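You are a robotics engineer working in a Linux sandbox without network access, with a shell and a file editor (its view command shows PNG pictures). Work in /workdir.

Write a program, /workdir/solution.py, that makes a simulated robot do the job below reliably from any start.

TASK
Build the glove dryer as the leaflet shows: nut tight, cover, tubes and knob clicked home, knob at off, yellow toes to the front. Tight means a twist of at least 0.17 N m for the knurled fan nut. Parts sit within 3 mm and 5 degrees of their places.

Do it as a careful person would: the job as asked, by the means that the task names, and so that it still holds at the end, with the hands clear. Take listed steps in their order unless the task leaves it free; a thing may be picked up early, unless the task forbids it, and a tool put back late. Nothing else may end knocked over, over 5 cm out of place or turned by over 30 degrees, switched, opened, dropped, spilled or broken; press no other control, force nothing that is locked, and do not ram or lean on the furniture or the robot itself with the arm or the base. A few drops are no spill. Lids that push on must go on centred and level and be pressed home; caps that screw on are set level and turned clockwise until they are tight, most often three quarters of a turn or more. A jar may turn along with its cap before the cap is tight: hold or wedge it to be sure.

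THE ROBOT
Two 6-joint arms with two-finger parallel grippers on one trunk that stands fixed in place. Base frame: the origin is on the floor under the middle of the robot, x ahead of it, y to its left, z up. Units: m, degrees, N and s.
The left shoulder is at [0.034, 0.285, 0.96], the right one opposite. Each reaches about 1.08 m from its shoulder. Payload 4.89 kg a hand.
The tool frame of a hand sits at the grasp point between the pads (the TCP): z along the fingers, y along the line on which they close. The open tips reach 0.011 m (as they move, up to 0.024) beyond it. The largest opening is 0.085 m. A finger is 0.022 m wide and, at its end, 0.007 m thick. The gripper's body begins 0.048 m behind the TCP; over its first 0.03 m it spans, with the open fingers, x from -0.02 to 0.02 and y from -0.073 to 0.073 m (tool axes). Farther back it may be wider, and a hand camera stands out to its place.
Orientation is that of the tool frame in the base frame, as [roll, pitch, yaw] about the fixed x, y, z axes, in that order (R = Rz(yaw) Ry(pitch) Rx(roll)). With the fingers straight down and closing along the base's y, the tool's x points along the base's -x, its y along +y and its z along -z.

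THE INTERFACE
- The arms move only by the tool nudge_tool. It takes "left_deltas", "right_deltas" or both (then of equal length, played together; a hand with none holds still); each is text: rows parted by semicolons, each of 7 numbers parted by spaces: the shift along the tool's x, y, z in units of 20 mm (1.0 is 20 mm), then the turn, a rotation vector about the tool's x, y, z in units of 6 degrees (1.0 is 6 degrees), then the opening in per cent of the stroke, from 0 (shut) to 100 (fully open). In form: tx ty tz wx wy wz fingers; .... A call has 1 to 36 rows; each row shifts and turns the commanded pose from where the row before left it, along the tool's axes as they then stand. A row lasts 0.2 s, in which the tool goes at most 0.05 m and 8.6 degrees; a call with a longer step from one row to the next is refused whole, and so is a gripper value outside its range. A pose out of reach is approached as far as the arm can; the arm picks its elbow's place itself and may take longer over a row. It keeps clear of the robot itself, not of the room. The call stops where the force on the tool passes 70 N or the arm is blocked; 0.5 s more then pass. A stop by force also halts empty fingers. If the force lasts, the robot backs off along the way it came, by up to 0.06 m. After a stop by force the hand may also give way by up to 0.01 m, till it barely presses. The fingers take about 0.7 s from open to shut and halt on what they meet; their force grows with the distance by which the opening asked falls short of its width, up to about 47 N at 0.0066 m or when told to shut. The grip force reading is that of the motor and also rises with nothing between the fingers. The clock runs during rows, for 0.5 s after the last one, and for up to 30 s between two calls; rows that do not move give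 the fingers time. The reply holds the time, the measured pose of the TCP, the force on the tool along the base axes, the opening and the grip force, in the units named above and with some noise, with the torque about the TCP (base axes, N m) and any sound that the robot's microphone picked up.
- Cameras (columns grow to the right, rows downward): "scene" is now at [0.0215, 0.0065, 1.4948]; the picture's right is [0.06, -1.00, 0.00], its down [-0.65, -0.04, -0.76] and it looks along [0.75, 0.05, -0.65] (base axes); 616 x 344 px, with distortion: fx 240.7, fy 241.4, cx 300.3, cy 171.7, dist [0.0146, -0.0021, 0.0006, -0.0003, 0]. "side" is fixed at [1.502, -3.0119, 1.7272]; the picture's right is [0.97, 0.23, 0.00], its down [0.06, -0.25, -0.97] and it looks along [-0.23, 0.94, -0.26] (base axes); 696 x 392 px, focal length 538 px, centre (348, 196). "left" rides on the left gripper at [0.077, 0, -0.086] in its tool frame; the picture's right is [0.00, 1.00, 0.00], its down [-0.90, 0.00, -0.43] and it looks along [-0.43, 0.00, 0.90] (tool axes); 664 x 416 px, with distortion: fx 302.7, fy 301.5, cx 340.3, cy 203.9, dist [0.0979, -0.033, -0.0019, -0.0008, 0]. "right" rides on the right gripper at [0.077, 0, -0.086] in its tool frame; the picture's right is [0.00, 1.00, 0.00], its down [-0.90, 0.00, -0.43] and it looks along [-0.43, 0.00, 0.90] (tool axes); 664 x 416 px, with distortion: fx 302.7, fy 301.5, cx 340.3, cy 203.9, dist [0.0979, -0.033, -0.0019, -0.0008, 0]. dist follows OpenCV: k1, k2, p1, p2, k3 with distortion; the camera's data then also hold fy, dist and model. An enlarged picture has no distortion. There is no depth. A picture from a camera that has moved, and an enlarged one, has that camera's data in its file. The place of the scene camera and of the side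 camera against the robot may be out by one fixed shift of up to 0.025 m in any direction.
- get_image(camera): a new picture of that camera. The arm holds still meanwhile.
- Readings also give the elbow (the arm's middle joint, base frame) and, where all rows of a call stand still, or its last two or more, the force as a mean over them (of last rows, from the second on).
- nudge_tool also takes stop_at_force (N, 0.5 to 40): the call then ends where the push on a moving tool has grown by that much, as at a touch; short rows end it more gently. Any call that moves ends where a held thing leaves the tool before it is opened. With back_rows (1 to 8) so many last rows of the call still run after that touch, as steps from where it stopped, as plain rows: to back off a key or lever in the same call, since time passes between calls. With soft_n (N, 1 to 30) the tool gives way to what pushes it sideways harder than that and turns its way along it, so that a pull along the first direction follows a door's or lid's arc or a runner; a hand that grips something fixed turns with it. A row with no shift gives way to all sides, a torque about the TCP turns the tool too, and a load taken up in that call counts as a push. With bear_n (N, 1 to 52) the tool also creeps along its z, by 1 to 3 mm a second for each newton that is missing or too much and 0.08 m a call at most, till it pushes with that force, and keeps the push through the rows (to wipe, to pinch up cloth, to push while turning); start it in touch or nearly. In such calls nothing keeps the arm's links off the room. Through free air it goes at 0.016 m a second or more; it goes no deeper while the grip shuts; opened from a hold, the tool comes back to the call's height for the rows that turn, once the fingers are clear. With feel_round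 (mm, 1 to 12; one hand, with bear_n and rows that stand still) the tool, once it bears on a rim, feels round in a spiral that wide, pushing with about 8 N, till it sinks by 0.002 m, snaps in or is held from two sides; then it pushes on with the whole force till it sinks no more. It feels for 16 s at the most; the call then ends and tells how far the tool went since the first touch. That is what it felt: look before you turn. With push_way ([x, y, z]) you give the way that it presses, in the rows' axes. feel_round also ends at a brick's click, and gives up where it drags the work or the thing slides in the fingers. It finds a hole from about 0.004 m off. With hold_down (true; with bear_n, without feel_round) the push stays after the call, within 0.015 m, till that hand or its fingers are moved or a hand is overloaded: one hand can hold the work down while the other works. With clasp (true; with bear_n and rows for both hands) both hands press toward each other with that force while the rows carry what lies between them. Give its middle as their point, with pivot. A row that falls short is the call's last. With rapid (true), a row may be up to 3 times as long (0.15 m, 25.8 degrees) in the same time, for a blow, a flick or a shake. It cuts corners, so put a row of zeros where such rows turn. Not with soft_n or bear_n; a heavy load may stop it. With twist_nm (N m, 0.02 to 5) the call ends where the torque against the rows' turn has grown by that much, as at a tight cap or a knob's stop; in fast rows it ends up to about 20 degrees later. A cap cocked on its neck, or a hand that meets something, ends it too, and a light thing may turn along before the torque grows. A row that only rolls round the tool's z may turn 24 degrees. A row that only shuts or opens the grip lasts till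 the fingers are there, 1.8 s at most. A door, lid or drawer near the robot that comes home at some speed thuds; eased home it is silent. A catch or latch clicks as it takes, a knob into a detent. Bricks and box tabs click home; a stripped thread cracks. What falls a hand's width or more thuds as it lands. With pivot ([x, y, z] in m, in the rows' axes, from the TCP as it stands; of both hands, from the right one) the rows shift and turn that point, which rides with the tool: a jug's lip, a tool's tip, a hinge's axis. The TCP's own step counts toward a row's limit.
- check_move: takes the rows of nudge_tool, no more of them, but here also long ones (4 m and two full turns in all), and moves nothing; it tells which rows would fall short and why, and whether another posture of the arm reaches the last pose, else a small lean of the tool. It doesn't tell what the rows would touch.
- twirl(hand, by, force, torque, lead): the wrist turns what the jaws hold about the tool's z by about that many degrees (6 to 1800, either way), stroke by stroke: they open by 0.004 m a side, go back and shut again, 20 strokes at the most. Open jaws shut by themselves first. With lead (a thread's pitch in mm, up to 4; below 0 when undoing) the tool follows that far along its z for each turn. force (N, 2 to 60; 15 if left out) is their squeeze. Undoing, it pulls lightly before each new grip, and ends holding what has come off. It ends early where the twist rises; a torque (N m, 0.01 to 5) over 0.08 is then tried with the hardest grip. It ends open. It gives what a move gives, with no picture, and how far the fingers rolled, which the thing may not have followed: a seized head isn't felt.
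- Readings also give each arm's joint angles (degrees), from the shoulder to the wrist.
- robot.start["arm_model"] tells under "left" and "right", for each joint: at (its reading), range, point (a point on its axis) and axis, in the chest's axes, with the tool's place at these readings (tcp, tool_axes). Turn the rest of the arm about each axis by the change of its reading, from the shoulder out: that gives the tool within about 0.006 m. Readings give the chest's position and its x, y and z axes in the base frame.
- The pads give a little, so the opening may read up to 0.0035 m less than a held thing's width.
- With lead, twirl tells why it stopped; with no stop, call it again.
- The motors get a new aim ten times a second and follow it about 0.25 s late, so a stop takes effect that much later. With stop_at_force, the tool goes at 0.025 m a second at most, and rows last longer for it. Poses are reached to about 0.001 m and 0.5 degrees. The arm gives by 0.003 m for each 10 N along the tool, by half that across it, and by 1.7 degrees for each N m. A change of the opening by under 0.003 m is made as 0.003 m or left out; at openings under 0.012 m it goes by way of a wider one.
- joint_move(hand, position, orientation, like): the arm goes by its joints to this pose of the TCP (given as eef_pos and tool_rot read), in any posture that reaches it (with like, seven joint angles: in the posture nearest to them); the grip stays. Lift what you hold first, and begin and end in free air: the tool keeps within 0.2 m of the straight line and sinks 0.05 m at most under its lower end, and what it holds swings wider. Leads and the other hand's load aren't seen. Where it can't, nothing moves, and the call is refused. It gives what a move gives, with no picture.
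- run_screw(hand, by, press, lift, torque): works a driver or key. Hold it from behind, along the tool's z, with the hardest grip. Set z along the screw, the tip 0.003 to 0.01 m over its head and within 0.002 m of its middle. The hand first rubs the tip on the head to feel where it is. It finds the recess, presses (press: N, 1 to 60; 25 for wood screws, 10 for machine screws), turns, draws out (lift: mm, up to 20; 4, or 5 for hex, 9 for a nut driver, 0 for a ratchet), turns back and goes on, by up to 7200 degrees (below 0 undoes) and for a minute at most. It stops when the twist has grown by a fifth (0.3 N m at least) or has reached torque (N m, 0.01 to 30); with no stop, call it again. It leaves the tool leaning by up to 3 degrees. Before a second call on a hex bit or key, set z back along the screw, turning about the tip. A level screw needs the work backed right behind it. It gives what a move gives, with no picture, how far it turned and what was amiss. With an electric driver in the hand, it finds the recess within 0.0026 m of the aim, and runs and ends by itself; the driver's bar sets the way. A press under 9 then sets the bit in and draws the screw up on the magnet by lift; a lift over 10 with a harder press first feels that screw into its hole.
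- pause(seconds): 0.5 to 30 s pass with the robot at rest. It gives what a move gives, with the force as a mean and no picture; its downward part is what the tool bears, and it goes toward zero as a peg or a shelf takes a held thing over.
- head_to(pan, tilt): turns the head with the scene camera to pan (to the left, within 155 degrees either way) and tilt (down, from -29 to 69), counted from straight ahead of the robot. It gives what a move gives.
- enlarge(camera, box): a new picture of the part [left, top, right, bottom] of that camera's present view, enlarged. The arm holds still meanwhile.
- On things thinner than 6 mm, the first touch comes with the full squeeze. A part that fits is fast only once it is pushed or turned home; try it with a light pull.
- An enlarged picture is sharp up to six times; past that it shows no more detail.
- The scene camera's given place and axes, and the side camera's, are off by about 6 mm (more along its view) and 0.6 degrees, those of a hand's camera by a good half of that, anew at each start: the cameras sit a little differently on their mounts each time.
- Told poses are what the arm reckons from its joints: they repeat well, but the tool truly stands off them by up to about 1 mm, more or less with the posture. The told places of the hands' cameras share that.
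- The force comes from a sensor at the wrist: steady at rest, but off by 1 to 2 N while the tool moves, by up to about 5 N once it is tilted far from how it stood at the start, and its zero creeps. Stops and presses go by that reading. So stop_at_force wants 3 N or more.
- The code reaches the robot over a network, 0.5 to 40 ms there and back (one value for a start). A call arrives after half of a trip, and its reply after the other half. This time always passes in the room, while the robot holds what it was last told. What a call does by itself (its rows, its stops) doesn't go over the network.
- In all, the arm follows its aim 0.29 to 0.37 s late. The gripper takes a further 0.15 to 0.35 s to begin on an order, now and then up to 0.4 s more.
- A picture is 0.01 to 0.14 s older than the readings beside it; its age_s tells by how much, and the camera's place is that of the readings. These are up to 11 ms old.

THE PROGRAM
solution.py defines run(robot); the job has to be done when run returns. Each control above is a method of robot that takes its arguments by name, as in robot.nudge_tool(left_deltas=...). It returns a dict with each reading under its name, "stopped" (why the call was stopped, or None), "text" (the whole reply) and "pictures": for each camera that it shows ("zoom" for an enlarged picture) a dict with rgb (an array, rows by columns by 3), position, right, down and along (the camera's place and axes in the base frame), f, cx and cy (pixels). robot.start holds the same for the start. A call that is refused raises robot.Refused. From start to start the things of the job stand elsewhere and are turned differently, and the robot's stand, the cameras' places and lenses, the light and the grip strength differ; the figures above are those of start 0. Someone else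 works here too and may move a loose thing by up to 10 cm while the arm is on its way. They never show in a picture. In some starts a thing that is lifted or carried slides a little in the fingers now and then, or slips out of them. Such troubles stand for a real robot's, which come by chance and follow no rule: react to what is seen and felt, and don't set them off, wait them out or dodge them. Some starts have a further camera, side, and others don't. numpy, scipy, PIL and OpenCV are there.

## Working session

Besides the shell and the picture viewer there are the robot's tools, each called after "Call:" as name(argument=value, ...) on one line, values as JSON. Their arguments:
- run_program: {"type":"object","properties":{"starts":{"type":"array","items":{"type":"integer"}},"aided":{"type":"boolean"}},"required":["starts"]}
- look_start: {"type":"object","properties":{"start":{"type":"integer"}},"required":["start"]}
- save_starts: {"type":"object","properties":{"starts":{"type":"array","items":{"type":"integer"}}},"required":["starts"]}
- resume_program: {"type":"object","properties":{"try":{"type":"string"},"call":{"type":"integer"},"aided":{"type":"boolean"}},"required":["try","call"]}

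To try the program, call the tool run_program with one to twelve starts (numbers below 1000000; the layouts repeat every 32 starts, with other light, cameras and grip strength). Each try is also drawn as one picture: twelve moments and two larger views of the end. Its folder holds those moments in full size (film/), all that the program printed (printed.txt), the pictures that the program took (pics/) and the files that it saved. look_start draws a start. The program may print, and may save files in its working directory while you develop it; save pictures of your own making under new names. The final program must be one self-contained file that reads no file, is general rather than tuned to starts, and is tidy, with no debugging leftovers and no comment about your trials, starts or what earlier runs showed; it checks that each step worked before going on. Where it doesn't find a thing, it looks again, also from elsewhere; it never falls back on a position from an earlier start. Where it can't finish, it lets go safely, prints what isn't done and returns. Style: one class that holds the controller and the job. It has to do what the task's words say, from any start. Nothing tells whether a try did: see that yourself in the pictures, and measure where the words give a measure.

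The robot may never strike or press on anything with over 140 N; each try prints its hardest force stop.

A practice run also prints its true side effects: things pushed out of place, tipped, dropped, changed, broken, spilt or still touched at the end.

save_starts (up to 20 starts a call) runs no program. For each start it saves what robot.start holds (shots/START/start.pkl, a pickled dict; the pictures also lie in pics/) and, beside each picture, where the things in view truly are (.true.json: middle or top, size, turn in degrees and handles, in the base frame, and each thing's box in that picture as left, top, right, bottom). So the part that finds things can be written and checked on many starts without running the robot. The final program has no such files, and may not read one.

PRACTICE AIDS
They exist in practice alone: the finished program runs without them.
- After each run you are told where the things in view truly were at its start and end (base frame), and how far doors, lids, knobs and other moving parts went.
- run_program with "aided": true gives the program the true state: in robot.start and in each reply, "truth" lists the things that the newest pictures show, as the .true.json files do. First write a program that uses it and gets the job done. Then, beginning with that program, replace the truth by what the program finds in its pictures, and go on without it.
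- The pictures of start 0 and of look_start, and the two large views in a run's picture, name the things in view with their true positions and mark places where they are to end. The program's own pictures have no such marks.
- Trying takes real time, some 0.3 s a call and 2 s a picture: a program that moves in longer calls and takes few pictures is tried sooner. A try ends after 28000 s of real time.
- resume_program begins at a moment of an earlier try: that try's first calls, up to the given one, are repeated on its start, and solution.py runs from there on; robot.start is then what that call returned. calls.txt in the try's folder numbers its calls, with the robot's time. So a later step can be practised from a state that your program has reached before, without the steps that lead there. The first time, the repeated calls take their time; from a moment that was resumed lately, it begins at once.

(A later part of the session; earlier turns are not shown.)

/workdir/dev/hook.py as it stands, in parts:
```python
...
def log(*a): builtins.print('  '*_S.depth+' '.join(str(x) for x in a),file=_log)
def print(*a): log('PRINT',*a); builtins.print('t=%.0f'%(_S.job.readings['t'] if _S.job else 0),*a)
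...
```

```bash
cd /workdir && python3 - <<'E'
import re,glob,collections,numpy as np
R=collections.defaultdict(list)
for f in sorted(glob.glob('runs/01[89]_start*/log.txt')):
    L=open(f).read().splitlines()
    for i,l in enumerate(L):
        if 'find_at_place' in l:
            m=re.search(r'sup ([\d.]+) match ([\d.]+).*beside ([-\d.]+) above ([-\d.]+) lean ([-\d.]+) turned ([-\d.]+)',l)
            a=re.search(r'AT (.*) \[(.*?)\] ',L[i+1])
            R[(a.group(1),len(a.group(2).split(','))>1)].append([float(x) for x in m.groups()])
for k,v in sorted(R.items()):
    v=np.array(v); print(k,len(v),'above mean %.1f sd %.1f max %.1f'%(v[:,3].mean(),v[:,3].std(),v[:,3].max()),'beside max %.1f lean max %.1f'%(v[:,2].max(),v[:,4].max()),'turn sd %.1f max %.1f'%(v[:,5].std(),abs(v[:,5]).max()))
E
```

```text
('boot nozzle [102] est-true', False) 1 above mean 1.5 sd 0.0 max 1.5 beside max 0.4 lean max 0.1 turn sd 0.0 max 0.1
('boot nozzle [103] est-true', False) 1 above mean 0.2 sd 0.0 max 0.2 beside max 0.1 lean max 0.1 turn sd 0.0 max 0.1
('boot nozzle [107] est-true', False) 1 above mean -0.4 sd 0.0 max -0.4 beside max 0.4 lean max 0.2 turn sd 0.0 max 0.2
('boot nozzle [108] est-true', False) 1 above mean 0.3 sd 0.0 max 0.3 beside max 0.2 lean max 0.2 turn sd 0.0 max 0.9
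('boot nozzle [120, 124, 116, 117] est-true', False) 1 above mean 0.1 sd 0.0 max 0.1 beside max 0.3 lean max 0.3 turn sd 0.0 max 0.1
('boot nozzle [122, 127, 123, 131] est-true', False) 1 above mean 0.8 sd 0.0 max 0.8 beside max 1.1 lean max 0.1 turn sd 0.0 max 0.2
('boot nozzle [123, 127] est-true', False) 1 above mean 1.1 sd 0.0 max 1.1 beside max 0.9 lean max 0.4 turn sd 0.0 max 0.1
('boot nozzle [123, 128, 119, 132] est-true', False) 1 above mean 0.9 sd 0.0 max 0.9 beside max 0.9 lean max 0.3 turn sd 0.0 max 1.2
('boot nozzle [129] est-true', False) 1 above mean 0.5 sd 0.0 max 0.5 beside max 0.4 lean max 0.1 turn sd 0.0 max 0.7
('boot nozzle [132] est-true', False) 1 above mean -0.2 sd 0.0 max -0.2 beside max 0.5 lean max 0.1 turn sd 0.0 max 0.3
('boot nozzle [133] est-true', False) 2 above mean 1.6 sd 0.3 max 2.0 beside max 0.6 lean max 0.3 turn sd 1.3 max 2.2
('boot nozzle [134] est-true', False) 2 above mean 0.2 sd 0.8 max 1.0 beside max 0.5 lean max 0.3 turn sd 0.2 max 0.5
('boot nozzle [136] est-true', False) 3 above mean 0.9 sd 0.4 max 1.4 beside max 0.3 lean max 0.1 turn sd 0.1 max 0.2
('boot nozzle [137] est-true', False) 2 above mean 0.1 sd 0.1 max 0.2 beside max 0.3 lean max 0.1 turn sd 0.2 max 0.2
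('boot nozzle [138] est-true', False) 1 above mean 0.7 sd 0.0 max 0.7 beside max 0.5 lean max 0.1 turn sd 0.0 max 0.1
('boot nozzle [139] est-true', False) 2 above mean 0.1 sd 0.4 max 0.5 beside max 0.4 lean max 0.4 turn sd 0.6 max 1.6
('boot nozzle [140] est-true', False) 1 above mean 1.2 sd 0.0 max 1.2 beside max 0.2 lean max 0.2 turn sd 0.0 max 0.3
('boot nozzle [141] est-true', False) 2 above mean 0.4 sd 0.1 max 0.6 beside max 0.1 lean max 0.1 turn sd 0.5 max 0.5
('boot nozzle [142] est-true', False) 1 above mean 0.4 sd 0.0 max 0.4 beside max 0.6 lean max 0.3 turn sd 0.0 max 0.0
('boot nozzle [143] est-true', False) 1 above mean 0.4 sd 0.0 max 0.4 beside max 0.3 lean max 0.2 turn sd 0.0 max 0.0
('boot nozzle [144] est-true', False) 1 above mean 1.4 sd 0.0 max 1.4 beside max 0.3 lean max 0.3 turn sd 0.0 max 0.4
('boot nozzle [145] est-true', False) 1 above mean 0.6 sd 0.0 max 0.6 beside max 0.2 lean max 0.3 turn sd 0.0 max 0.1
('boot nozzle [147, 150] est-true', False) 1 above mean 1.3 sd 0.0 max 1.3 beside max 1.1 lean max 0.1 turn sd 0.0 max 0.4
('boot nozzle [149, 145, 147, 154, 150] est-true', False) 1 above mean 0.9 sd 0.0 max 0.9 beside max 1.5 lean max 0.2 turn sd 0.0 max 0.6
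('boot nozzle [151, 147, 149, 156] est-true', False) 1 above mean 1.0 sd 0.0 max 1.0 beside max 0.2 lean max 0.2 turn sd 0.0 max 0.1
('boot nozzle [152, 148, 157, 150, 156] est-true', False) 1 above mean 1.1 sd 0.0 max 1.1 beside max 1.3 lean max 0.2 turn sd 0.0 max 0.2
('boot nozzle [152, 149] est-true', False) 1 above mean 1.6 sd 0.0 max 1.6 beside max 0.2 lean max 0.2 turn sd 0.0 max 0.1
('boot nozzle [153, 150] est-true', False) 1 above mean 1.3 sd 0.0 max 1.3 beside max 0.2 lean max 0.1 turn sd 0.0 max 0.1
('boot nozzle [154, 150, 158, 159, 152] est-true', False) 1 above mean 0.9 sd 0.0 max 0.9 beside max 0.3 lean max 0.2 turn sd 0.0 max 0.5
('boot nozzle [155, 154, 152] est-true', False) 1 above mean 0.9 sd 0.0 max 0.9 beside max 0.7 lean max 0.1 turn sd 0.0 max 0.4
('boot nozzle [157, 153, 152, 154, 161, 156] est-true', False) 1 above mean 1.1 sd 0.0 max 1.1 beside max 0.1 lean max 0.2 turn sd 0.0 max 0.4
('boot nozzle [157, 153, 162, 161, 155] est-true', False) 1 above mean 1.4 sd 0.0 max 1.4 beside max 0.8 lean max 0.1 turn sd 0.0 max 0.4
('boot nozzle [157, 156, 154] est-true', False) 1 above mean 0.9 sd 0.0 max 0.9 beside max 0.6 lean max 0.1 turn sd 0.0 max 0.3
('boot nozzle [158, 154, 162, 163, 156] est-true', False) 1 above mean 1.2 sd 0.0 max 1.2 beside max 0.5 lean max 0.3 turn sd 0.0 max 0.3
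('boot nozzle [158, 157, 155] est-true', False) 1 above mean 1.6 sd 0.0 max 1.6 beside max 0.8 lean max 0.1 turn sd 0.0 max 0.1
('boot nozzle [159, 158, 156] est-true', False) 1 above mean 1.2 sd 0.0 max 1.2 beside max 0.4 lean max 0.1 turn sd 0.0 max 0.5
('boot nozzle [160, 156, 165, 164, 158] est-true', False) 1 above mean 1.3 sd 0.0 max 1.3 beside max 0.8 lean max 0.3 turn sd 0.0 max 0.7
('boot nozzle [160, 159, 157] est-true', False) 1 above mean 0.9 sd 0.0 max 0.9 beside max 0.7 lean max 0.4 turn sd 0.0 max 1.9
('boot nozzle [161, 152, 156, 165, 160] est-true', False) 1 above mean 1.3 sd 0.0 max 1.3 beside max 0.9 lean max 0.1 turn sd 0.0 max 0.7
('boot nozzle [161, 160, 156, 152, 154] est-true', False) 1 above mean 1.4 sd 0.0 max 1.4 beside max 0.8 lean max 0.3 turn sd 0.0 max 0.1
('boot nozzle [161, 160, 158] est-true', False) 1 above mean 1.5 sd 0.0 max 1.5 beside max 0.3 lean max 0.2 turn sd 0.0 max 0.5
('boot nozzle [164, 163, 159, 155] est-true', False) 1 above mean 2.0 sd 0.0 max 2.0 beside max 0.7 lean max 0.2 turn sd 0.0 max 0.6
('boot nozzle [165] est-true', False) 1 above mean 0.5 sd 0.0 max 0.5 beside max 0.1 lean max 0.3 turn sd 0.0 max 0.7
('boot nozzle [172] est-true', False) 1 above mean 0.8 sd 0.0 max 0.8 beside max 0.2 lean max 0.1 turn sd 0.0 max 0.3
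('boot nozzle [187, 192, 188] est-true', False) 1 above mean 2.2 sd 0.0 max 2.2 beside max 1.7 lean max 0.1 turn sd 0.0 max 0.3
('boot nozzle [188, 185] est-true', False) 1 above mean 1.2 sd 0.0 max 1.2 beside max 0.9 lean max 0.1 turn sd 0.0 max 0.0
('boot nozzle [203] est-true', False) 1 above mean 0.1 sd 0.0 max 0.1 beside max 0.2 lean max 0.1 turn sd 0.0 max 0.5
('boot nozzle [206] est-true', False) 1 above mean 0.1 sd 0.0 max 0.1 beside max 0.0 lean max 0.1 turn sd 0.0 max 0.2
('boot nozzle [207] est-true', False) 1 above mean 1.0 sd 0.0 max 1.0 beside max 0.2 lean max 0.1 turn sd 0.0 max 0.1
('boot nozzle [212] est-true', False) 1 above mean 0.5 sd 0.0 max 0.5 beside max 0.1 lean max 0.1 turn sd 0.0 max 0.4
('boot nozzle [219, 222] est-true', False) 1 above mean 0.7 sd 0.0 max 0.7 beside max 0.6 lean max 1.3 turn sd 0.0 max 0.8
('boot nozzle [222, 226, 221] est-true', False) 1 above mean 1.5 sd 0.0 max 1.5 beside max 0.9 lean max 0.1 turn sd 0.0 max 0.6
('boot nozzle [227, 232, 228, 236] est-true', False) 1 above mean 2.0 sd 0.0 max 2.0 beside max 1.2 lean max 0.0 turn sd 0.0 max 0.1
('boot nozzle [228] est-true', False) 1 above mean 1.0 sd 0.0 max 1.0 beside max 0.7 lean max 0.1 turn sd 0.0 max 0.2
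('boot nozzle [239] est-true', False) 1 above mean 1.4 sd 0.0 max 1.4 beside max 0.4 lean max 0.1 turn sd 0.0 max 0.1
('boot nozzle [244] est-true', False) 1 above mean 0.6 sd 0.0 max 0.6 beside max 0.3 lean max 0.1 turn sd 0.0 max 0.4
('boot nozzle [259, 255, 264, 263] est-true', False) 1 above mean 0.7 sd 0.0 max 0.7 beside max 0.6 lean max 0.1 turn sd 0.0 max 0.6
('boot nozzle [260, 259, 257] est-true', False) 1 above mean 0.9 sd 0.0 max 0.9 beside max 0.4 lean max 0.2 turn sd 0.0 max 0.2
('cartridge [120, 119, 128, 116, 115, 132] est-true', False) 1 above mean -1.3 sd 0.0 max -1.3 beside max 1.3 lean max 0.4 turn sd 0.0 max 0.0
('cartridge [123, 122, 119, 118, 127, 131] est-true', False) 1 above mean 0.1 sd 0.0 max 0.1 beside max 0.1 lean max 1.5 turn sd 0.0 max 0.0
('cartridge [128] est-true', False) 1 above mean 0.5 sd 0.0 max 0.5 beside max 0.8 lean max 0.5 turn sd 0.0 max 0.0
('cartridge [150, 149, 146, 145, 147, 154] est-true', False) 1 above mean 0.1 sd 0.0 max 0.1 beside max 0.6 lean max 0.8 turn sd 0.0 max 0.0
('cartridge [152, 151, 148, 147, 149, 156] est-true', False) 1 above mean 0.2 sd 0.0 max 0.2 beside max 1.1 lean max 1.7 turn sd 0.0 max 0.0
('cartridge [153, 152, 148, 157, 150, 149] est-true', False) 1 above mean 0.2 sd 0.0 max 0.2 beside max 1.2 lean max 1.8 turn sd 0.0 max 0.0
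('cartridge [153, 152, 161, 165, 149, 148] est-true', False) 1 above mean -0.2 sd 0.0 max -0.2 beside max 0.9 lean max 0.5 turn sd 0.0 max 0.0
('cartridge [155, 154, 150, 159, 158, 152] est-true', False) 1 above mean -0.2 sd 0.0 max -0.2 beside max 0.4 lean max 0.3 turn sd 0.0 max 0.0
('cartridge [156, 152, 161, 160, 154, 157] est-true', False) 1 above mean -0.5 sd 0.0 max -0.5 beside max 1.2 lean max 1.1 turn sd 0.0 max 0.0
('cartridge [158, 157, 153, 162, 161, 155] est-true', False) 1 above mean 0.2 sd 0.0 max 0.2 beside max 0.9 lean max 1.1 turn sd 0.0 max 0.0
('cartridge [159, 155, 164, 163, 168, 157] est-true', False) 1 above mean -0.8 sd 0.0 max -0.8 beside max 1.5 lean max 1.9 turn sd 0.0 max 0.0
('cartridge [159, 158, 154, 163, 156, 162] est-true', False) 1 above mean -0.7 sd 0.0 max -0.7 beside max 0.7 lean max 0.8 turn sd 0.0 max 0.0
('cartridge [159] est-true', False) 1 above mean 2.1 sd 0.0 max 2.1 beside max 0.4 lean max 1.0 turn sd 0.0 max 0.0
('cartridge [161, 160, 156, 165, 164, 158] est-true', False) 1 above mean -0.6 sd 0.0 max -0.6 beside max 1.0 lean max 0.2 turn sd 0.0 max 0.0
('cartridge [161] est-true', False) 1 above mean 0.3 sd 0.0 max 0.3 beside max 0.9 lean max 1.1 turn sd 0.0 max 0.0
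('cartridge [188, 187, 184, 183, 192, 185] est-true', False) 1 above mean -0.3 sd 0.0 max -0.3 beside max 1.0 lean max 0.5 turn sd 0.0 max 0.0
('cartridge [222, 218, 219, 215, 226, 211] est-true', False) 1 above mean 1.2 sd 0.0 max 1.2 beside max 0.7 lean max 0.5 turn sd 0.0 max 0.0
('cartridge [228, 227, 224, 223, 232, 236] est-true', False) 1 above mean 0.5 sd 0.0 max 0.5 beside max 1.0 lean max 0.4 turn sd 0.0 max 0.0
('cartridge [259, 255, 264, 263, 257, 260] est-true', False) 1 above mean 0.1 sd 0.0 max 0.1 beside max 1.0 lean max 1.3 turn sd 0.0 max 0.0
('cartridge [58] est-true', False) 8 above mean 0.9 sd 0.6 max 1.6 beside max 1.1 lean max 1.4 turn sd 0.0 max 0.0
('cartridge [63] est-true', False) 1 above mean 0.4 sd 0.0 max 0.4 beside max 1.4 lean max 1.3 turn sd 0.0 max 0.0
('cartridge [92] est-true', False) 2 above mean 1.1 sd 1.0 max 2.1 beside max 0.6 lean max 0.6 turn sd 0.0 max 0.0
('cartridge [96] est-true', False) 1 above mean -1.3 sd 0.0 max -1.3 beside max 0.7 lean max 0.4 turn sd 0.0 max 0.0
('cartridge [98] est-true', False) 1 above mean 3.1 sd 0.0 max 3.1 beside max 1.2 lean max 0.1 turn sd 0.0 max 0.0
('cartridge [99] est-true', False) 1 above mean 2.8 sd 0.0 max 2.8 beside max 1.1 lean max 0.3 turn sd 0.0 max 0.0
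('collar [100] est-true', False) 2 above mean 0.9 sd 1.2 max 2.1 beside max 1.0 lean max 0.4 turn sd 0.0 max 0.0
('collar [102] est-true', False) 2 above mean -0.1 sd 0.7 max 0.6 beside max 0.4 lean max 0.1 turn sd 0.0 max 0.0
('collar [103] est-true', False) 2 above mean -0.5 sd 0.0 max -0.5 beside max 0.7 lean max 0.2 turn sd 0.0 max 0.0
('collar [105] est-true', False) 2 above mean -0.2 sd 0.2 max 0.1 beside max 1.1 lean max 0.3 turn sd 0.0 max 0.0
('collar [106] est-true', False) 2 above mean 0.3 sd 0.3 max 0.6 beside max 0.5 lean max 0.2 turn sd 0.0 max 0.0
('collar [107] est-true', False) 1 above mean -0.6 sd 0.0 max -0.6 beside max 0.9 lean max 0.3 turn sd 0.0 max 0.0
('collar [108] est-true', False) 2 above mean 0.5 sd 0.9 max 1.3 beside max 1.5 lean max 0.6 turn sd 0.0 max 0.0
('collar [109] est-true', False) 2 above mean 0.6 sd 0.2 max 0.8 beside max 1.3 lean max 0.4 turn sd 0.0 max 0.0
('collar [110] est-true', False) 2 above mean 1.2 sd 1.4 max 2.6 beside max 0.4 lean max 0.3 turn sd 0.0 max 0.0
('collar [111] est-true', False) 2 above mean 0.9 sd 1.3 max 2.2 beside max 0.9 lean max 0.3 turn sd 0.0 max 0.0
('collar [113] est-true', False) 2 above mean 0.4 sd 0.5 max 0.9 beside max 0.7 lean max 0.4 turn sd 0.0 max 0.0
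('collar [116] est-true', False) 1 above mean -0.3 sd 0.0 max -0.3 beside max 0.3 lean max 0.5 turn sd 0.0 max 0.0
('collar [138] est-true', False) 1 above mean 1.1 sd 0.0 max 1.1 beside max 0.5 lean max 0.3 turn sd 0.0 max 0.0
('collar [143] est-true', False) 1 above mean 1.7 sd 0.0 max 1.7 beside max 0.2 lean max 0.2 turn sd 0.0 max 0.0
('collar [146] est-true', False) 1 above mean -1.4 sd 0.0 max -1.4 beside max 0.3 lean max 0.2 turn sd 0.0 max 0.0
('collar [151] est-true', False) 1 above mean 0.2 sd 0.0 max 0.2 beside max 1.8 lean max 0.1 turn sd 0.0 max 0.0
('collar [169] est-true', False) 2 above mean 0.7 sd 0.2 max 0.9 beside max 1.0 lean max 0.3 turn sd 0.0 max 0.0
('collar [172] est-true', False) 1 above mean 0.1 sd 0.0 max 0.1 beside max 0.0 lean max 0.2 turn sd 0.0 max 0.0
('collar [174] est-true', False) 1 above mean -0.1 sd 0.0 max -0.1 beside max 0.1 lean max 0.3 turn sd 0.0 max 0.0
('collar [177] est-true', False) 1 above mean -0.2 sd 0.0 max -0.2 beside max 0.2 lean max 0.2 turn sd 0.0 max 0.0
('collar [180] est-true', False) 1 above mean 2.0 sd 0.0 max 2.0 beside max 0.7 lean max 0.4 turn sd 0.0 max 0.0
('collar [209] est-true', False) 1 above mean 1.1 sd 0.0 max 1.1 beside max 0.7 lean max 0.4 turn sd 0.0 max 0.0
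('collar [214] est-true', False) 1 above mean 1.3 sd 0.0 max 1.3 beside max 0.4 lean max 0.4 turn sd 0.0 max 0.0
('collar [66] est-true', False) 6 above mean 1.6 sd 3.4 max 9.1 beside max 1.7 lean max 0.3 turn sd 0.0 max 0.0
('collar [68] est-true', False) 3 above mean 1.8 sd 1.9 max 4.4 beside max 0.9 lean max 0.2 turn sd 0.0 max 0.0
('collar [69] est-true', False) 6 above mean 0.3 sd 0.5 max 0.8 beside max 1.6 lean max 0.3 turn sd 0.0 max 0.0
('collar [71] est-true', False) 2 above mean 0.9 sd 0.8 max 1.7 beside max 1.6 lean max 0.3 turn sd 0.0 max 0.0
('collar [72] est-true', False) 5 above mean -0.1 sd 0.5 max 0.4 beside max 0.9 lean max 0.2 turn sd 0.0 max 0.0
('collar [74] est-true', False) 2 above mean -0.4 sd 0.2 max -0.2 beside max 0.5 lean max 0.4 turn sd 0.0 max 0.0
('collar [75] est-true', False) 3 above mean 0.3 sd 0.4 max 0.7 beside max 1.0 lean max 0.3 turn sd 0.0 max 0.0
('collar [77] est-true', False) 2 above mean 0.6 sd 0.1 max 0.7 beside max 0.2 lean max 0.8 turn sd 0.0 max 0.0
('collar [78] est-true', False) 1 above mean -0.9 sd 0.0 max -0.9 beside max 0.3 lean max 0.2 turn sd 0.0 max 0.0
('collar [79] est-true', False) 1 above mean 0.0 sd 0.0 max -0.0 beside max 0.3 lean max 0.3 turn sd 0.0 max 0.0
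('collar [80, 83, 79, 72, 75, 76] est-true', False) 1 above mean 1.7 sd 0.0 max 1.7 beside max 0.3 lean max 0.7 turn sd 0.0 max 0.0
('collar [99] est-true', False) 1 above mean 1.6 sd 0.0 max 1.6 beside max 0.5 lean max 0.3 turn sd 0.0 max 0.0
('cover [125] est-true', False) 1 above mean 0.6 sd 0.0 max 0.6 beside max 0.3 lean max 0.1 turn sd 0.0 max 0.0
('cover [156] est-true', False) 1 above mean 0.5 sd 0.0 max 0.5 beside max 0.0 lean max 0.2 turn sd 0.0 max 0.0
('cover [158] est-true', False) 1 above mean -0.1 sd 0.0 max -0.1 beside max 0.2 lean max 0.6 turn sd 0.0 max 0.0
('cover [55] est-true', False) 9 above mean 0.3 sd 0.3 max 1.0 beside max 0.3 lean max 0.9 turn sd 0.0 max 0.0
< truncated lines 123-125 >
...1.0 sd 0.0 max 1.0 beside max 0.1 lean max 0.5 turn sd 0.0 max 0.0
('fan [113] est-true', False) 1 above mean -0.4 sd 0.0 max -0.4 beside max 0.9 lean max 0.9 turn sd 0.0 max 0.0
('fan [46] est-true', False) 12 above mean 0.8 sd 0.9 max 3.3 beside max 1.7 lean max 0.8 turn sd 0.0 max 0.0
('fan [47] est-true', False) 1 above mean 2.2 sd 0.0 max 2.2 beside max 0.5 lean max 0.4 turn sd 0.0 max 0.0
('fan [78] est-true', False) 1 above mean 0.3 sd 0.0 max 0.3 beside max 0.1 lean max 0.7 turn sd 0.0 max 0.0
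('fan [80] est-true', False) 3 above mean 0.8 sd 0.3 max 1.1 beside max 0.8 lean max 0.5 turn sd 0.0 max 0.0
('fan [86] est-true', False) 1 above mean 0.1 sd 0.0 max 0.1 beside max 0.9 lean max 0.3 turn sd 0.0 max 0.0
('fan nut [116] est-true', False) 1 above mean -0.3 sd 0.0 max -0.3 beside max 0.2 lean max 0.3 turn sd 0.0 max 0.0
('fan nut [49] est-true', False) 11 above mean -0.1 sd 0.2 max 0.3 beside max 0.6 lean max 0.5 turn sd 0.0 max 0.0
('fan nut [81] est-true', False) 1 above mean -0.1 sd 0.0 max -0.1 beside max 0.3 lean max 0.5 turn sd 0.0 max 0.0
('fan nut [83] est-true', False) 3 above mean -0.1 sd 0.2 max 0.2 beside max 0.3 lean max 0.6 turn sd 0.0 max 0.0
('fan nut [89] est-true', False) 1 above mean 0.4 sd 0.0 max 0.4 beside max 0.2 lean max 0.5 turn sd 0.0 max 0.0
('filter [122] est-true', False) 1 above mean 0.9 sd 0.0 max 0.9 beside max 0.7 lean max 0.2 turn sd 0.0 max 0.0
('filter [155] est-true', False) 1 above mean 1.1 sd 0.0 max 1.1 beside max 0.5 lean max 0.4 turn sd 0.0 max 0.0
('filter [52] est-true', False) 10 above mean 0.7 sd 0.6 max 1.7 beside max 0.7 lean max 0.4 turn sd 0.0 max 0.0
('filter [85] est-true', False) 1 above mean 0.8 sd 0.0 max 0.8 beside max 0.3 lean max 0.2 turn sd 0.0 max 0.0
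('filter [86] est-true', False) 3 above mean 0.6 sd 0.3 max 1.0 beside max 0.7 lean max 0.2 turn sd 0.0 max 0.0
('filter [92] est-true', False) 1 above mean 0.0 sd 0.0 max 0.0 beside max 0.2 lean max 1.7 turn sd 0.0 max 0.0
('glove nozzle [100] est-true', False) 1 above mean 2.9 sd 0.0 max 2.9 beside max 0.6 lean max 0.3 turn sd 0.0 max 2.1
('glove nozzle [101] est-true', False) 1 above mean 0.1 sd 0.0 max 0.1 beside max 0.1 lean max 0.4 turn sd 0.0 max 1.5
('glove nozzle [119, 115, 116, 112, 123] est-true', False) 1 above mean 1.5 sd 0.0 max 1.5 beside max 0.5 lean max 0.3 turn sd 0.0 max 0.9
('glove nozzle [122, 127, 118, 131] est-true', False) 1 above mean 1.4 sd 0.0 max 1.4 beside max 0.3 lean max 0.3 turn sd 0.0 max 1.5
('glove nozzle [123] est-true', False) 1 above mean 0.3 sd 0.0 max 0.3 beside max 0.0 lean max 0.3 turn sd 0.0 max 0.7
('glove nozzle [124, 128, 120] est-true', False) 1 above mean 0.5 sd 0.0 max 0.5 beside max 0.7 lean max 0.2 turn sd 0.0 max 0.2
('glove nozzle [125] est-true', False) 1 above mean -0.1 sd 0.0 max -0.1 beside max 0.3 lean max 0.2 turn sd 0.0 max 0.1
('glove nozzle [126] est-true', False) 2 above mean 1.1 sd 0.8 max 1.9 beside max 0.7 lean max 0.3 turn sd 0.6 max 0.8
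('glove nozzle [127] est-true', False) 3 above mean 0.7 sd 0.6 max 1.5 beside max 0.5 lean max 0.4 turn sd 1.0 max 1.2
('glove nozzle [128, 123, 132, 119, 124] est-true', False) 1 above mean 1.1 sd 0.0 max 1.1 beside max 0.3 lean max 0.2 turn sd 0.0 max 1.8
('glove nozzle [128] est-true', False) 3 above mean 1.2 sd 0.2 max 1.5 beside max 0.5 lean max 0.7 turn sd 1.5 max 3.6
('glove nozzle [129] est-true', False) 2 above mean 1.4 sd 0.7 max 2.0 beside max 0.5 lean max 0.3 turn sd 1.4 max 3.1
('glove nozzle [130] est-true', False) 3 above mean 0.5 sd 0.2 max 0.7 beside max 0.5 lean max 0.5 turn sd 1.0 max 1.3
('glove nozzle [132] est-true', False) 1 above mean 3.4 sd 0.0 max 3.4 beside max 0.4 lean max 0.4 turn sd 0.0 max 2.5
('glove nozzle [133] est-true', False) 4 above mean 1.4 sd 0.6 max 2.4 beside max 0.5 lean max 0.3 turn sd 0.7 max 1.1
('glove nozzle [135] est-true', False) 1 above mean 0.9 sd 0.0 max 0.9 beside max 0.8 lean max 0.4 turn sd 0.0 max 1.1
('glove nozzle [136] est-true', False) 1 above mean 0.9 sd 0.0 max 0.9 beside max 0.3 lean max 0.1 turn sd 0.0 max 0.2
('glove nozzle [145, 154, 158, 149, 147, 150] est-true', False) 1 above mean 1.1 sd 0.0 max 1.1 beside max 0.3 lean max 0.1 turn sd 0.0 max 0.4
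('glove nozzle [147, 150, 143, 144, 151, 155] est-true', False) 1 above mean 1.6 sd 0.0 max 1.6 beside max 0.6 lean max 0.3 turn sd 0.0 max 1.6
('glove nozzle [147, 156, 160, 151, 141, 149] est-true', False) 1 above mean 1.5 sd 0.0 max 1.5 beside max 1.0 lean max 0.6 turn sd 0.0 max 0.2
('glove nozzle [148, 157, 161, 152] est-true', False) 1 above mean 1.9 sd 0.0 max 1.9 beside max 0.3 lean max 0.3 turn sd 0.0 max 0.6
('glove nozzle [149, 152, 146, 145, 153, 148] est-true', False) 1 above mean 1.3 sd 0.0 max 1.3 beside max 0.3 lean max 0.3 turn sd 0.0 max 0.2
('glove nozzle [153, 150, 149, 146, 157, 148] est-true', False) 1 above mean 1.8 sd 0.0 max 1.8 beside max 0.4 lean max 0.1 turn sd 0.0 max 1.1
('glove nozzle [155, 151, 150, 152, 159, 148] est-true', False) 1 above mean 1.2 sd 0.0 max 1.2 beside max 0.3 lean max 0.1 turn sd 0.0 max 2.0
('glove nozzle [157, 153, 152, 154, 161, 165] est-true', False) 1 above mean 1.2 sd 0.0 max 1.2 beside max 0.4 lean max 0.1 turn sd 0.0 max 1.0
('glove nozzle [157, 156, 154, 153, 152, 161] est-true', False) 1 above mean 1.2 sd 0.0 max 1.2 beside max 1.0 lean max 0.2 turn sd 0.0 max 0.8
('glove nozzle [158, 154, 153, 155, 162, 166] est-true', False) 1 above mean 1.2 sd 0.0 max 1.2 beside max 0.8 lean max 0.0 turn sd 0.0 max 1.1
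('glove nozzle [159, 150, 154, 163, 158] est-true', False) 1 above mean 2.0 sd 0.0 max 2.0 beside max 0.9 lean max 0.5 turn sd 0.0 max 0.7
('glove nozzle [159, 155, 154, 156, 163, 152] est-true', False) 1 above mean 1.9 sd 0.0 max 1.9 beside max 0.3 lean max 0.4 turn sd 0.0 max 0.3
('glove nozzle [160, 156, 155, 157, 164, 168] est-true', False) 1 above mean 0.8 sd 0.0 max 0.8 beside max 0.4 lean max 0.1 turn sd 0.0 max 0.2
('glove nozzle [161, 152, 165, 160] est-true', False) 1 above mean 2.8 sd 0.0 max 2.8 beside max 0.2 lean max 0.3 turn sd 0.0 max 2.2
('glove nozzle [161, 157, 156, 158, 165, 154] est-true', False) 1 above mean 1.7 sd 0.0 max 1.7 beside max 0.3 lean max 0.5 turn sd 0.0 max 0.1
('glove nozzle [161, 160, 156, 152, 154] est-true', False) 1 above mean 1.2 sd 0.0 max 1.2 beside max 0.8 lean max 0.1 turn sd 0.0 max 0.5
('glove nozzle [162, 153, 157, 166, 161] est-true', False) 1 above mean 1.4 sd 0.0 max 1.4 beside max 0.5 lean max 0.3 turn sd 0.0 max 0.4
('glove nozzle [163, 154, 167] est-true', False) 1 above mean 1.4 sd 0.0 max 1.4 beside max 0.3 lean max 0.2 turn sd 0.0 max 0.5
('glove nozzle [164, 168, 155, 163] est-true', False) 1 above mean 2.6 sd 0.0 max 2.6 beside max 1.5 lean max 0.6 turn sd 0.0 max 0.8
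('glove nozzle [165, 156, 169, 160, 164] est-true', False) 1 above mean 1.9 sd 0.0 max 1.9 beside max 1.1 lean max 0.3 turn sd 0.0 max 0.8
('glove nozzle [187, 192, 183, 196] est-true', False) 1 above mean 2.6 sd 0.0 max 2.6 beside max 0.9 lean max 0.3 turn sd 0.0 max 0.2
('glove nozzle [188, 184, 185, 192, 183, 181] est-true', False) 1 above mean 2.1 sd 0.0 max 2.1 beside max 0.5 lean max 0.3 turn sd 0.0 max 3.5
('glove nozzle [195] est-true', False) 1 above mean 1.7 sd 0.0 max 1.7 beside max 0.3 lean max 0.3 turn sd 0.0 max 2.3
('glove nozzle [196] est-true', False) 1 above mean 5.2 sd 0.0 max 5.2 beside max 1.3 lean max 0.6 turn sd 0.0 max 1.0
('glove nozzle [197] est-true', False) 1 above mean 2.7 sd 0.0 max 2.7 beside max 1.0 lean max 0.3 turn sd 0.0 max 0.2
('glove nozzle [199] est-true', False) 1 above mean -0.2 sd 0.0 max -0.2 beside max 0.1 lean max 0.1 turn sd 0.0 max 0.3
('glove nozzle [200] est-true', False) 1 above mean 1.0 sd 0.0 max 1.0 beside max 0.3 lean max 0.3 turn sd 0.0 max 0.4
('glove nozzle [202] est-true', False) 1 above mean 2.1 sd 0.0 max 2.1 beside max 1.0 lean max 1.0 turn sd 0.0 max 2.4
('glove nozzle [203] est-true', False) 1 above mean 3.0 sd 0.0 max 3.0 beside max 0.7 lean max 0.1 turn sd 0.0 max 1.3
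('glove nozzle [204] est-true', False) 1 above mean 1.8 sd 0.0 max 1.8 beside max 0.6 lean max 0.1 turn sd 0.0 max 0.2
('glove nozzle [215, 211, 218, 214] est-true', False) 1 above mean 1.1 sd 0.0 max 1.1 beside max 0.5 lean max 0.1 turn sd 0.0 max 1.8
('glove nozzle [218, 217, 222, 221, 226, 230] est-true', False) 1 above mean 1.9 sd 0.0 max 1.9 beside max 0.2 lean max 0.3 turn sd 0.0 max 0.4
('glove nozzle [224, 220, 221, 217, 228] est-true', False) 1 above mean 1.1 sd 0.0 max 1.1 beside max 0.8 lean max 0.6 turn sd 0.0 max 0.8
('glove nozzle [227, 232, 223, 236] est-true', False) 1 above mean 2.2 sd 0.0 max 2.2 beside max 1.3 lean max 0.2 turn sd 0.0 max 1.1
('glove nozzle [233] est-true', False) 1 above mean 0.9 sd 0.0 max 0.9 beside max 0.2 lean max 0.1 turn sd 0.0 max 0.7
('glove nozzle [236] est-true', False) 1 above mean 0.2 sd 0.0 max 0.2 beside max 0.5 lean max 0.3 turn sd 0.0 max 0.6
('glove nozzle [260, 256, 255, 257, 264, 259] est-true', False) 1 above mean 1.5 sd 0.0 max 1.5 beside max 1.5 lean max 0.2 turn sd 0.0 max 0.7
('glove nozzle [264, 263, 259, 255, 268] est-true', False) 1 above mean 1.5 sd 0.0 max 1.5 beside max 0.5 lean max 0.3 turn sd 0.0 max 0.2
('glove nozzle [92] est-true', False) 1 above mean 1.1 sd 0.0 max 1.1 beside max 0.2 lean max 0.2 turn sd 0.0 max 0.7
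('glove nozzle [94] est-true', False) 1 above mean 1.1 sd 0.0 max 1.1 beside max 0.6 lean max 0.2 turn sd 0.0 max 0.0
('glove nozzle [96] est-true', False) 1 above mean -0.3 sd 0.0 max -0.3 beside max 0.3 lean max 0.3 turn sd 0.0 max 0.3
('glove nozzle [97] est-true', False) 1 above mean 2.9 sd 0.0 max 2.9 beside max 0.5 lean max 0.2 turn sd 0.0 max 2.0
('glove nozzle [98] est-true', False) 1 above mean 3.1 sd 0.0 max 3.1 beside max 0.5 lean max 0.3 turn sd 0.0 max 0.1
('glove nozzle [99] est-true', False) 2 above mean 1.1 sd 0.1 max 1.2 beside max 0.3 lean max 0.6 turn sd 1.0 max 2.9
('knob [103] est-true', False) 1 above mean -0.1 sd 0.0 max -0.1 beside max 0.3 lean max 0.4 turn sd 0.0 max 1.5
('knob [119, 118, 115, 127, 131, 116] est-true', False) 1 above mean 1.2 sd 0.0 max 1.2 beside max 0.8 lean max 1.0 turn sd 0.0 max 0.8
('knob [124, 123, 120, 119, 128, 132] est-true', False) 1 above mean 0.1 sd 0.0 max 0.1 beside max 0.5 lean max 0.3 turn sd 0.0 max 3.3
('knob [132] est-true', False) 1 above mean 0.3 sd 0.0 max 0.3 beside max 0.6 lean max 0.6 turn sd 0.0 max 2.2
('knob [134] est-true', False) 1 above mean 0.2 sd 0.0 max 0.2 beside max 0.2 lean max 0.5 turn sd 0.0 max 0.3
('knob [148, 147, 149, 144, 143, 145] est-true', False) 1 above mean 1.1 sd 0.0 max 1.1 beside max 0.8 lean max 1.4 turn sd 0.0 max 2.0
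('knob [149, 148, 145, 144, 150, 157] est-true', False) 1 above mean 1.3 sd 0.0 max 1.3 beside max 0.6 lean max 1.2 turn sd 0.0 max 2.2
('knob [150, 146, 145, 147, 143, 142] est-true', False) 1 above mean 0.5 sd 0.0 max 0.5 beside max 0.4 lean max 1.3 turn sd 0.0 max 1.7
('knob [151, 150, 159, 146, 163, 152] est-true', False) 1 above mean 1.1 sd 0.0 max 1.1 beside max 0.5 lean max 1.0 turn sd 0.0 max 0.0
('knob [153, 152, 161, 165, 149, 148] est-true', False) 1 above mean 1.6 sd 0.0 max 1.6 beside max 0.7 lean max 0.9 turn sd 0.0 max 0.4
('knob [154, 153, 162, 166, 155, 151] est-true', False) 1 above mean 1.0 sd 0.0 max 1.0 beside max 0.6 lean max 0.8 turn sd 0.0 max 0.6
('knob [155, 154, 163, 151, 150, 167] est-true', False) 1 above mean 0.9 sd 0.0 max 0.9 beside max 0.6 lean max 0.7 turn sd 0.0 max 0.7
('knob [156, 155, 164, 168, 152, 151] est-true', False) 1 above mean 1.5 sd 0.0 max 1.5 beside max 0.8 lean max 1.3 turn sd 0.0 max 0.1
('knob [157, 156, 152, 161, 160, 154] est-true', False) 1 above mean 0.3 sd 0.0 max 0.3 beside max 0.4 lean max 0.6 turn sd 0.0 max 0.2
('knob [157, 156, 165, 169, 158, 154] est-true', False) 1 above mean 1.0 sd 0.0 max 1.0 beside max 0.7 lean max 0.7 turn sd 0.0 max 1.0
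('knob [163] est-true', False) 1 above mean 0.5 sd 0.0 max 0.5 beside max 0.1 lean max 0.9 turn sd 0.0 max 0.3
('knob [165] est-true', False) 2 above mean -0.2 sd 0.2 max 0.1 beside max 0.3 lean max 1.2 turn sd 0.2 max 0.3
('knob [188, 187, 184, 183, 192, 196] est-true', False) 1 above mean 3.8 sd 0.0 max 3.8 beside max 1.9 lean max 0.8 turn sd 0.0 max 0.9
('knob [218, 214, 215, 211] est-true', False) 1 above mean 1.8 sd 0.0 max 1.8 beside max 0.9 lean max 1.4 turn sd 0.0 max 0.8
('knob [224, 223, 220, 232, 236, 221] est-true', False) 1 above mean 1.4 sd 0.0 max 1.4 beside max 0.7 lean max 0.7 turn sd 0.0 max 0.3
('knob [255, 264, 268, 257, 259, 249] est-true', False) 1 above mean 1.4 sd 0.0 max 1.4 beside max 0.7 lean max 1.3 turn sd 0.0 max 0.5
('knob [59] est-true', False) 1 above mean 1.2 sd 0.0 max 1.2 beside max 0.5 lean max 0.4 turn sd 0.0 max 2.2
('knob [62] est-true', False) 8 above mean -0.2 sd 0.3 max 0.2 beside max 0.4 lean max 1.2 turn sd 1.0 max 2.8
('knob [64] est-true', False) 3 above mean -0.3 sd 0.1 max -0.1 beside max 0.3 lean max 0.9 turn sd 0.3 max 0.3
('knob [92] est-true', False) 1 above mean 1.4 sd 0.0 max 1.4 beside max 0.1 lean max 1.0 turn sd 0.0 max 0.1
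('knob [96] est-true', False) 2 above mean -0.3 sd 0.1 max -0.2 beside max 0.3 lean max 1.2 turn sd 0.4 max 0.9
('long tube', False) 16 above mean 0.6 sd 0.7 max 3.0 beside max 3.9 lean max 0.4 turn sd 0.0 max 0.0
('long tube [116] est-true', False) 1 above mean 1.4 sd 0.0 max 1.4 beside max 0.8 lean max 0.2 turn sd 0.0 max 0.0
('long tube [117] est-true', False) 3 above mean 1.0 sd 0.1 max 1.2 beside max 0.5 lean max 1.0 turn sd 0.0 max 0.0
('long tube [118] est-true', False) 1 above mean 1.1 sd 0.0 max 1.1 beside max 0.4 lean max 0.2 turn sd 0.0 max 0.0
('long tube [119] est-true', False) 1 above mean 0.9 sd 0.0 max 0.9 beside max 0.1 lean max 0.1 turn sd 0.0 max 0.0
('long tube [121] est-true', False) 1 above mean 0.3 sd 0.0 max 0.3 beside max 0.2 lean max 0.2 turn sd 0.0 max 0.0
('long tube [125] est-true', False) 1 above mean -0.9 sd 0.0 max -0.9 beside max 0.6 lean max 0.2 turn sd 0.0 max 0.0
('long tube [127] est-true', False) 1 above mean 1.2 sd 0.0 max 1.2 beside max 0.4 lean max 0.4 turn sd 0.0 max 0.0
('long tube [154] est-true', False) 1 above mean 0.3 sd 0.0 max 0.3 beside max 0.1 lean max 0.1 turn sd 0.0 max 0.0
('long tube [183] est-true', False) 1 above mean 1.1 sd 0.0 max 1.1 beside max 0.5 lean max 0.2 turn sd 0.0 max 0.0
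('long tube [222] est-true', False) 1 above mean 0.7 sd 0.0 max 0.7 beside max 0.1 lean max 0.2 turn sd 0.0 max 0.0
('long tube [80] est-true', False) 1 above mean 1.0 sd 0.0 max 1.0 beside max 0.1 lean max 0.1 turn sd 0.0 max 0.0
('long tube [83] est-true', False) 1 above mean 0.4 sd 0.0 max 0.4 beside max 0.0 lean max 0.1 turn sd 0.0 max 0.0
('long tube [87] est-true', False) 1 above mean 0.6 sd 0.0 max 0.6 beside max 0.0 lean max 0.0 turn sd 0.0 max 0.0
('long tube [91] est-true', False) 1 above mean 0.9 sd 0.0 max 0.9 beside max 0.9 lean max 0.4 turn sd 0.0 max 0.0
('short tube', False) 33 above mean 0.4 sd 0.7 max 2.7 beside max 1.4 lean max 1.5 turn sd 0.0 max 0.0
```

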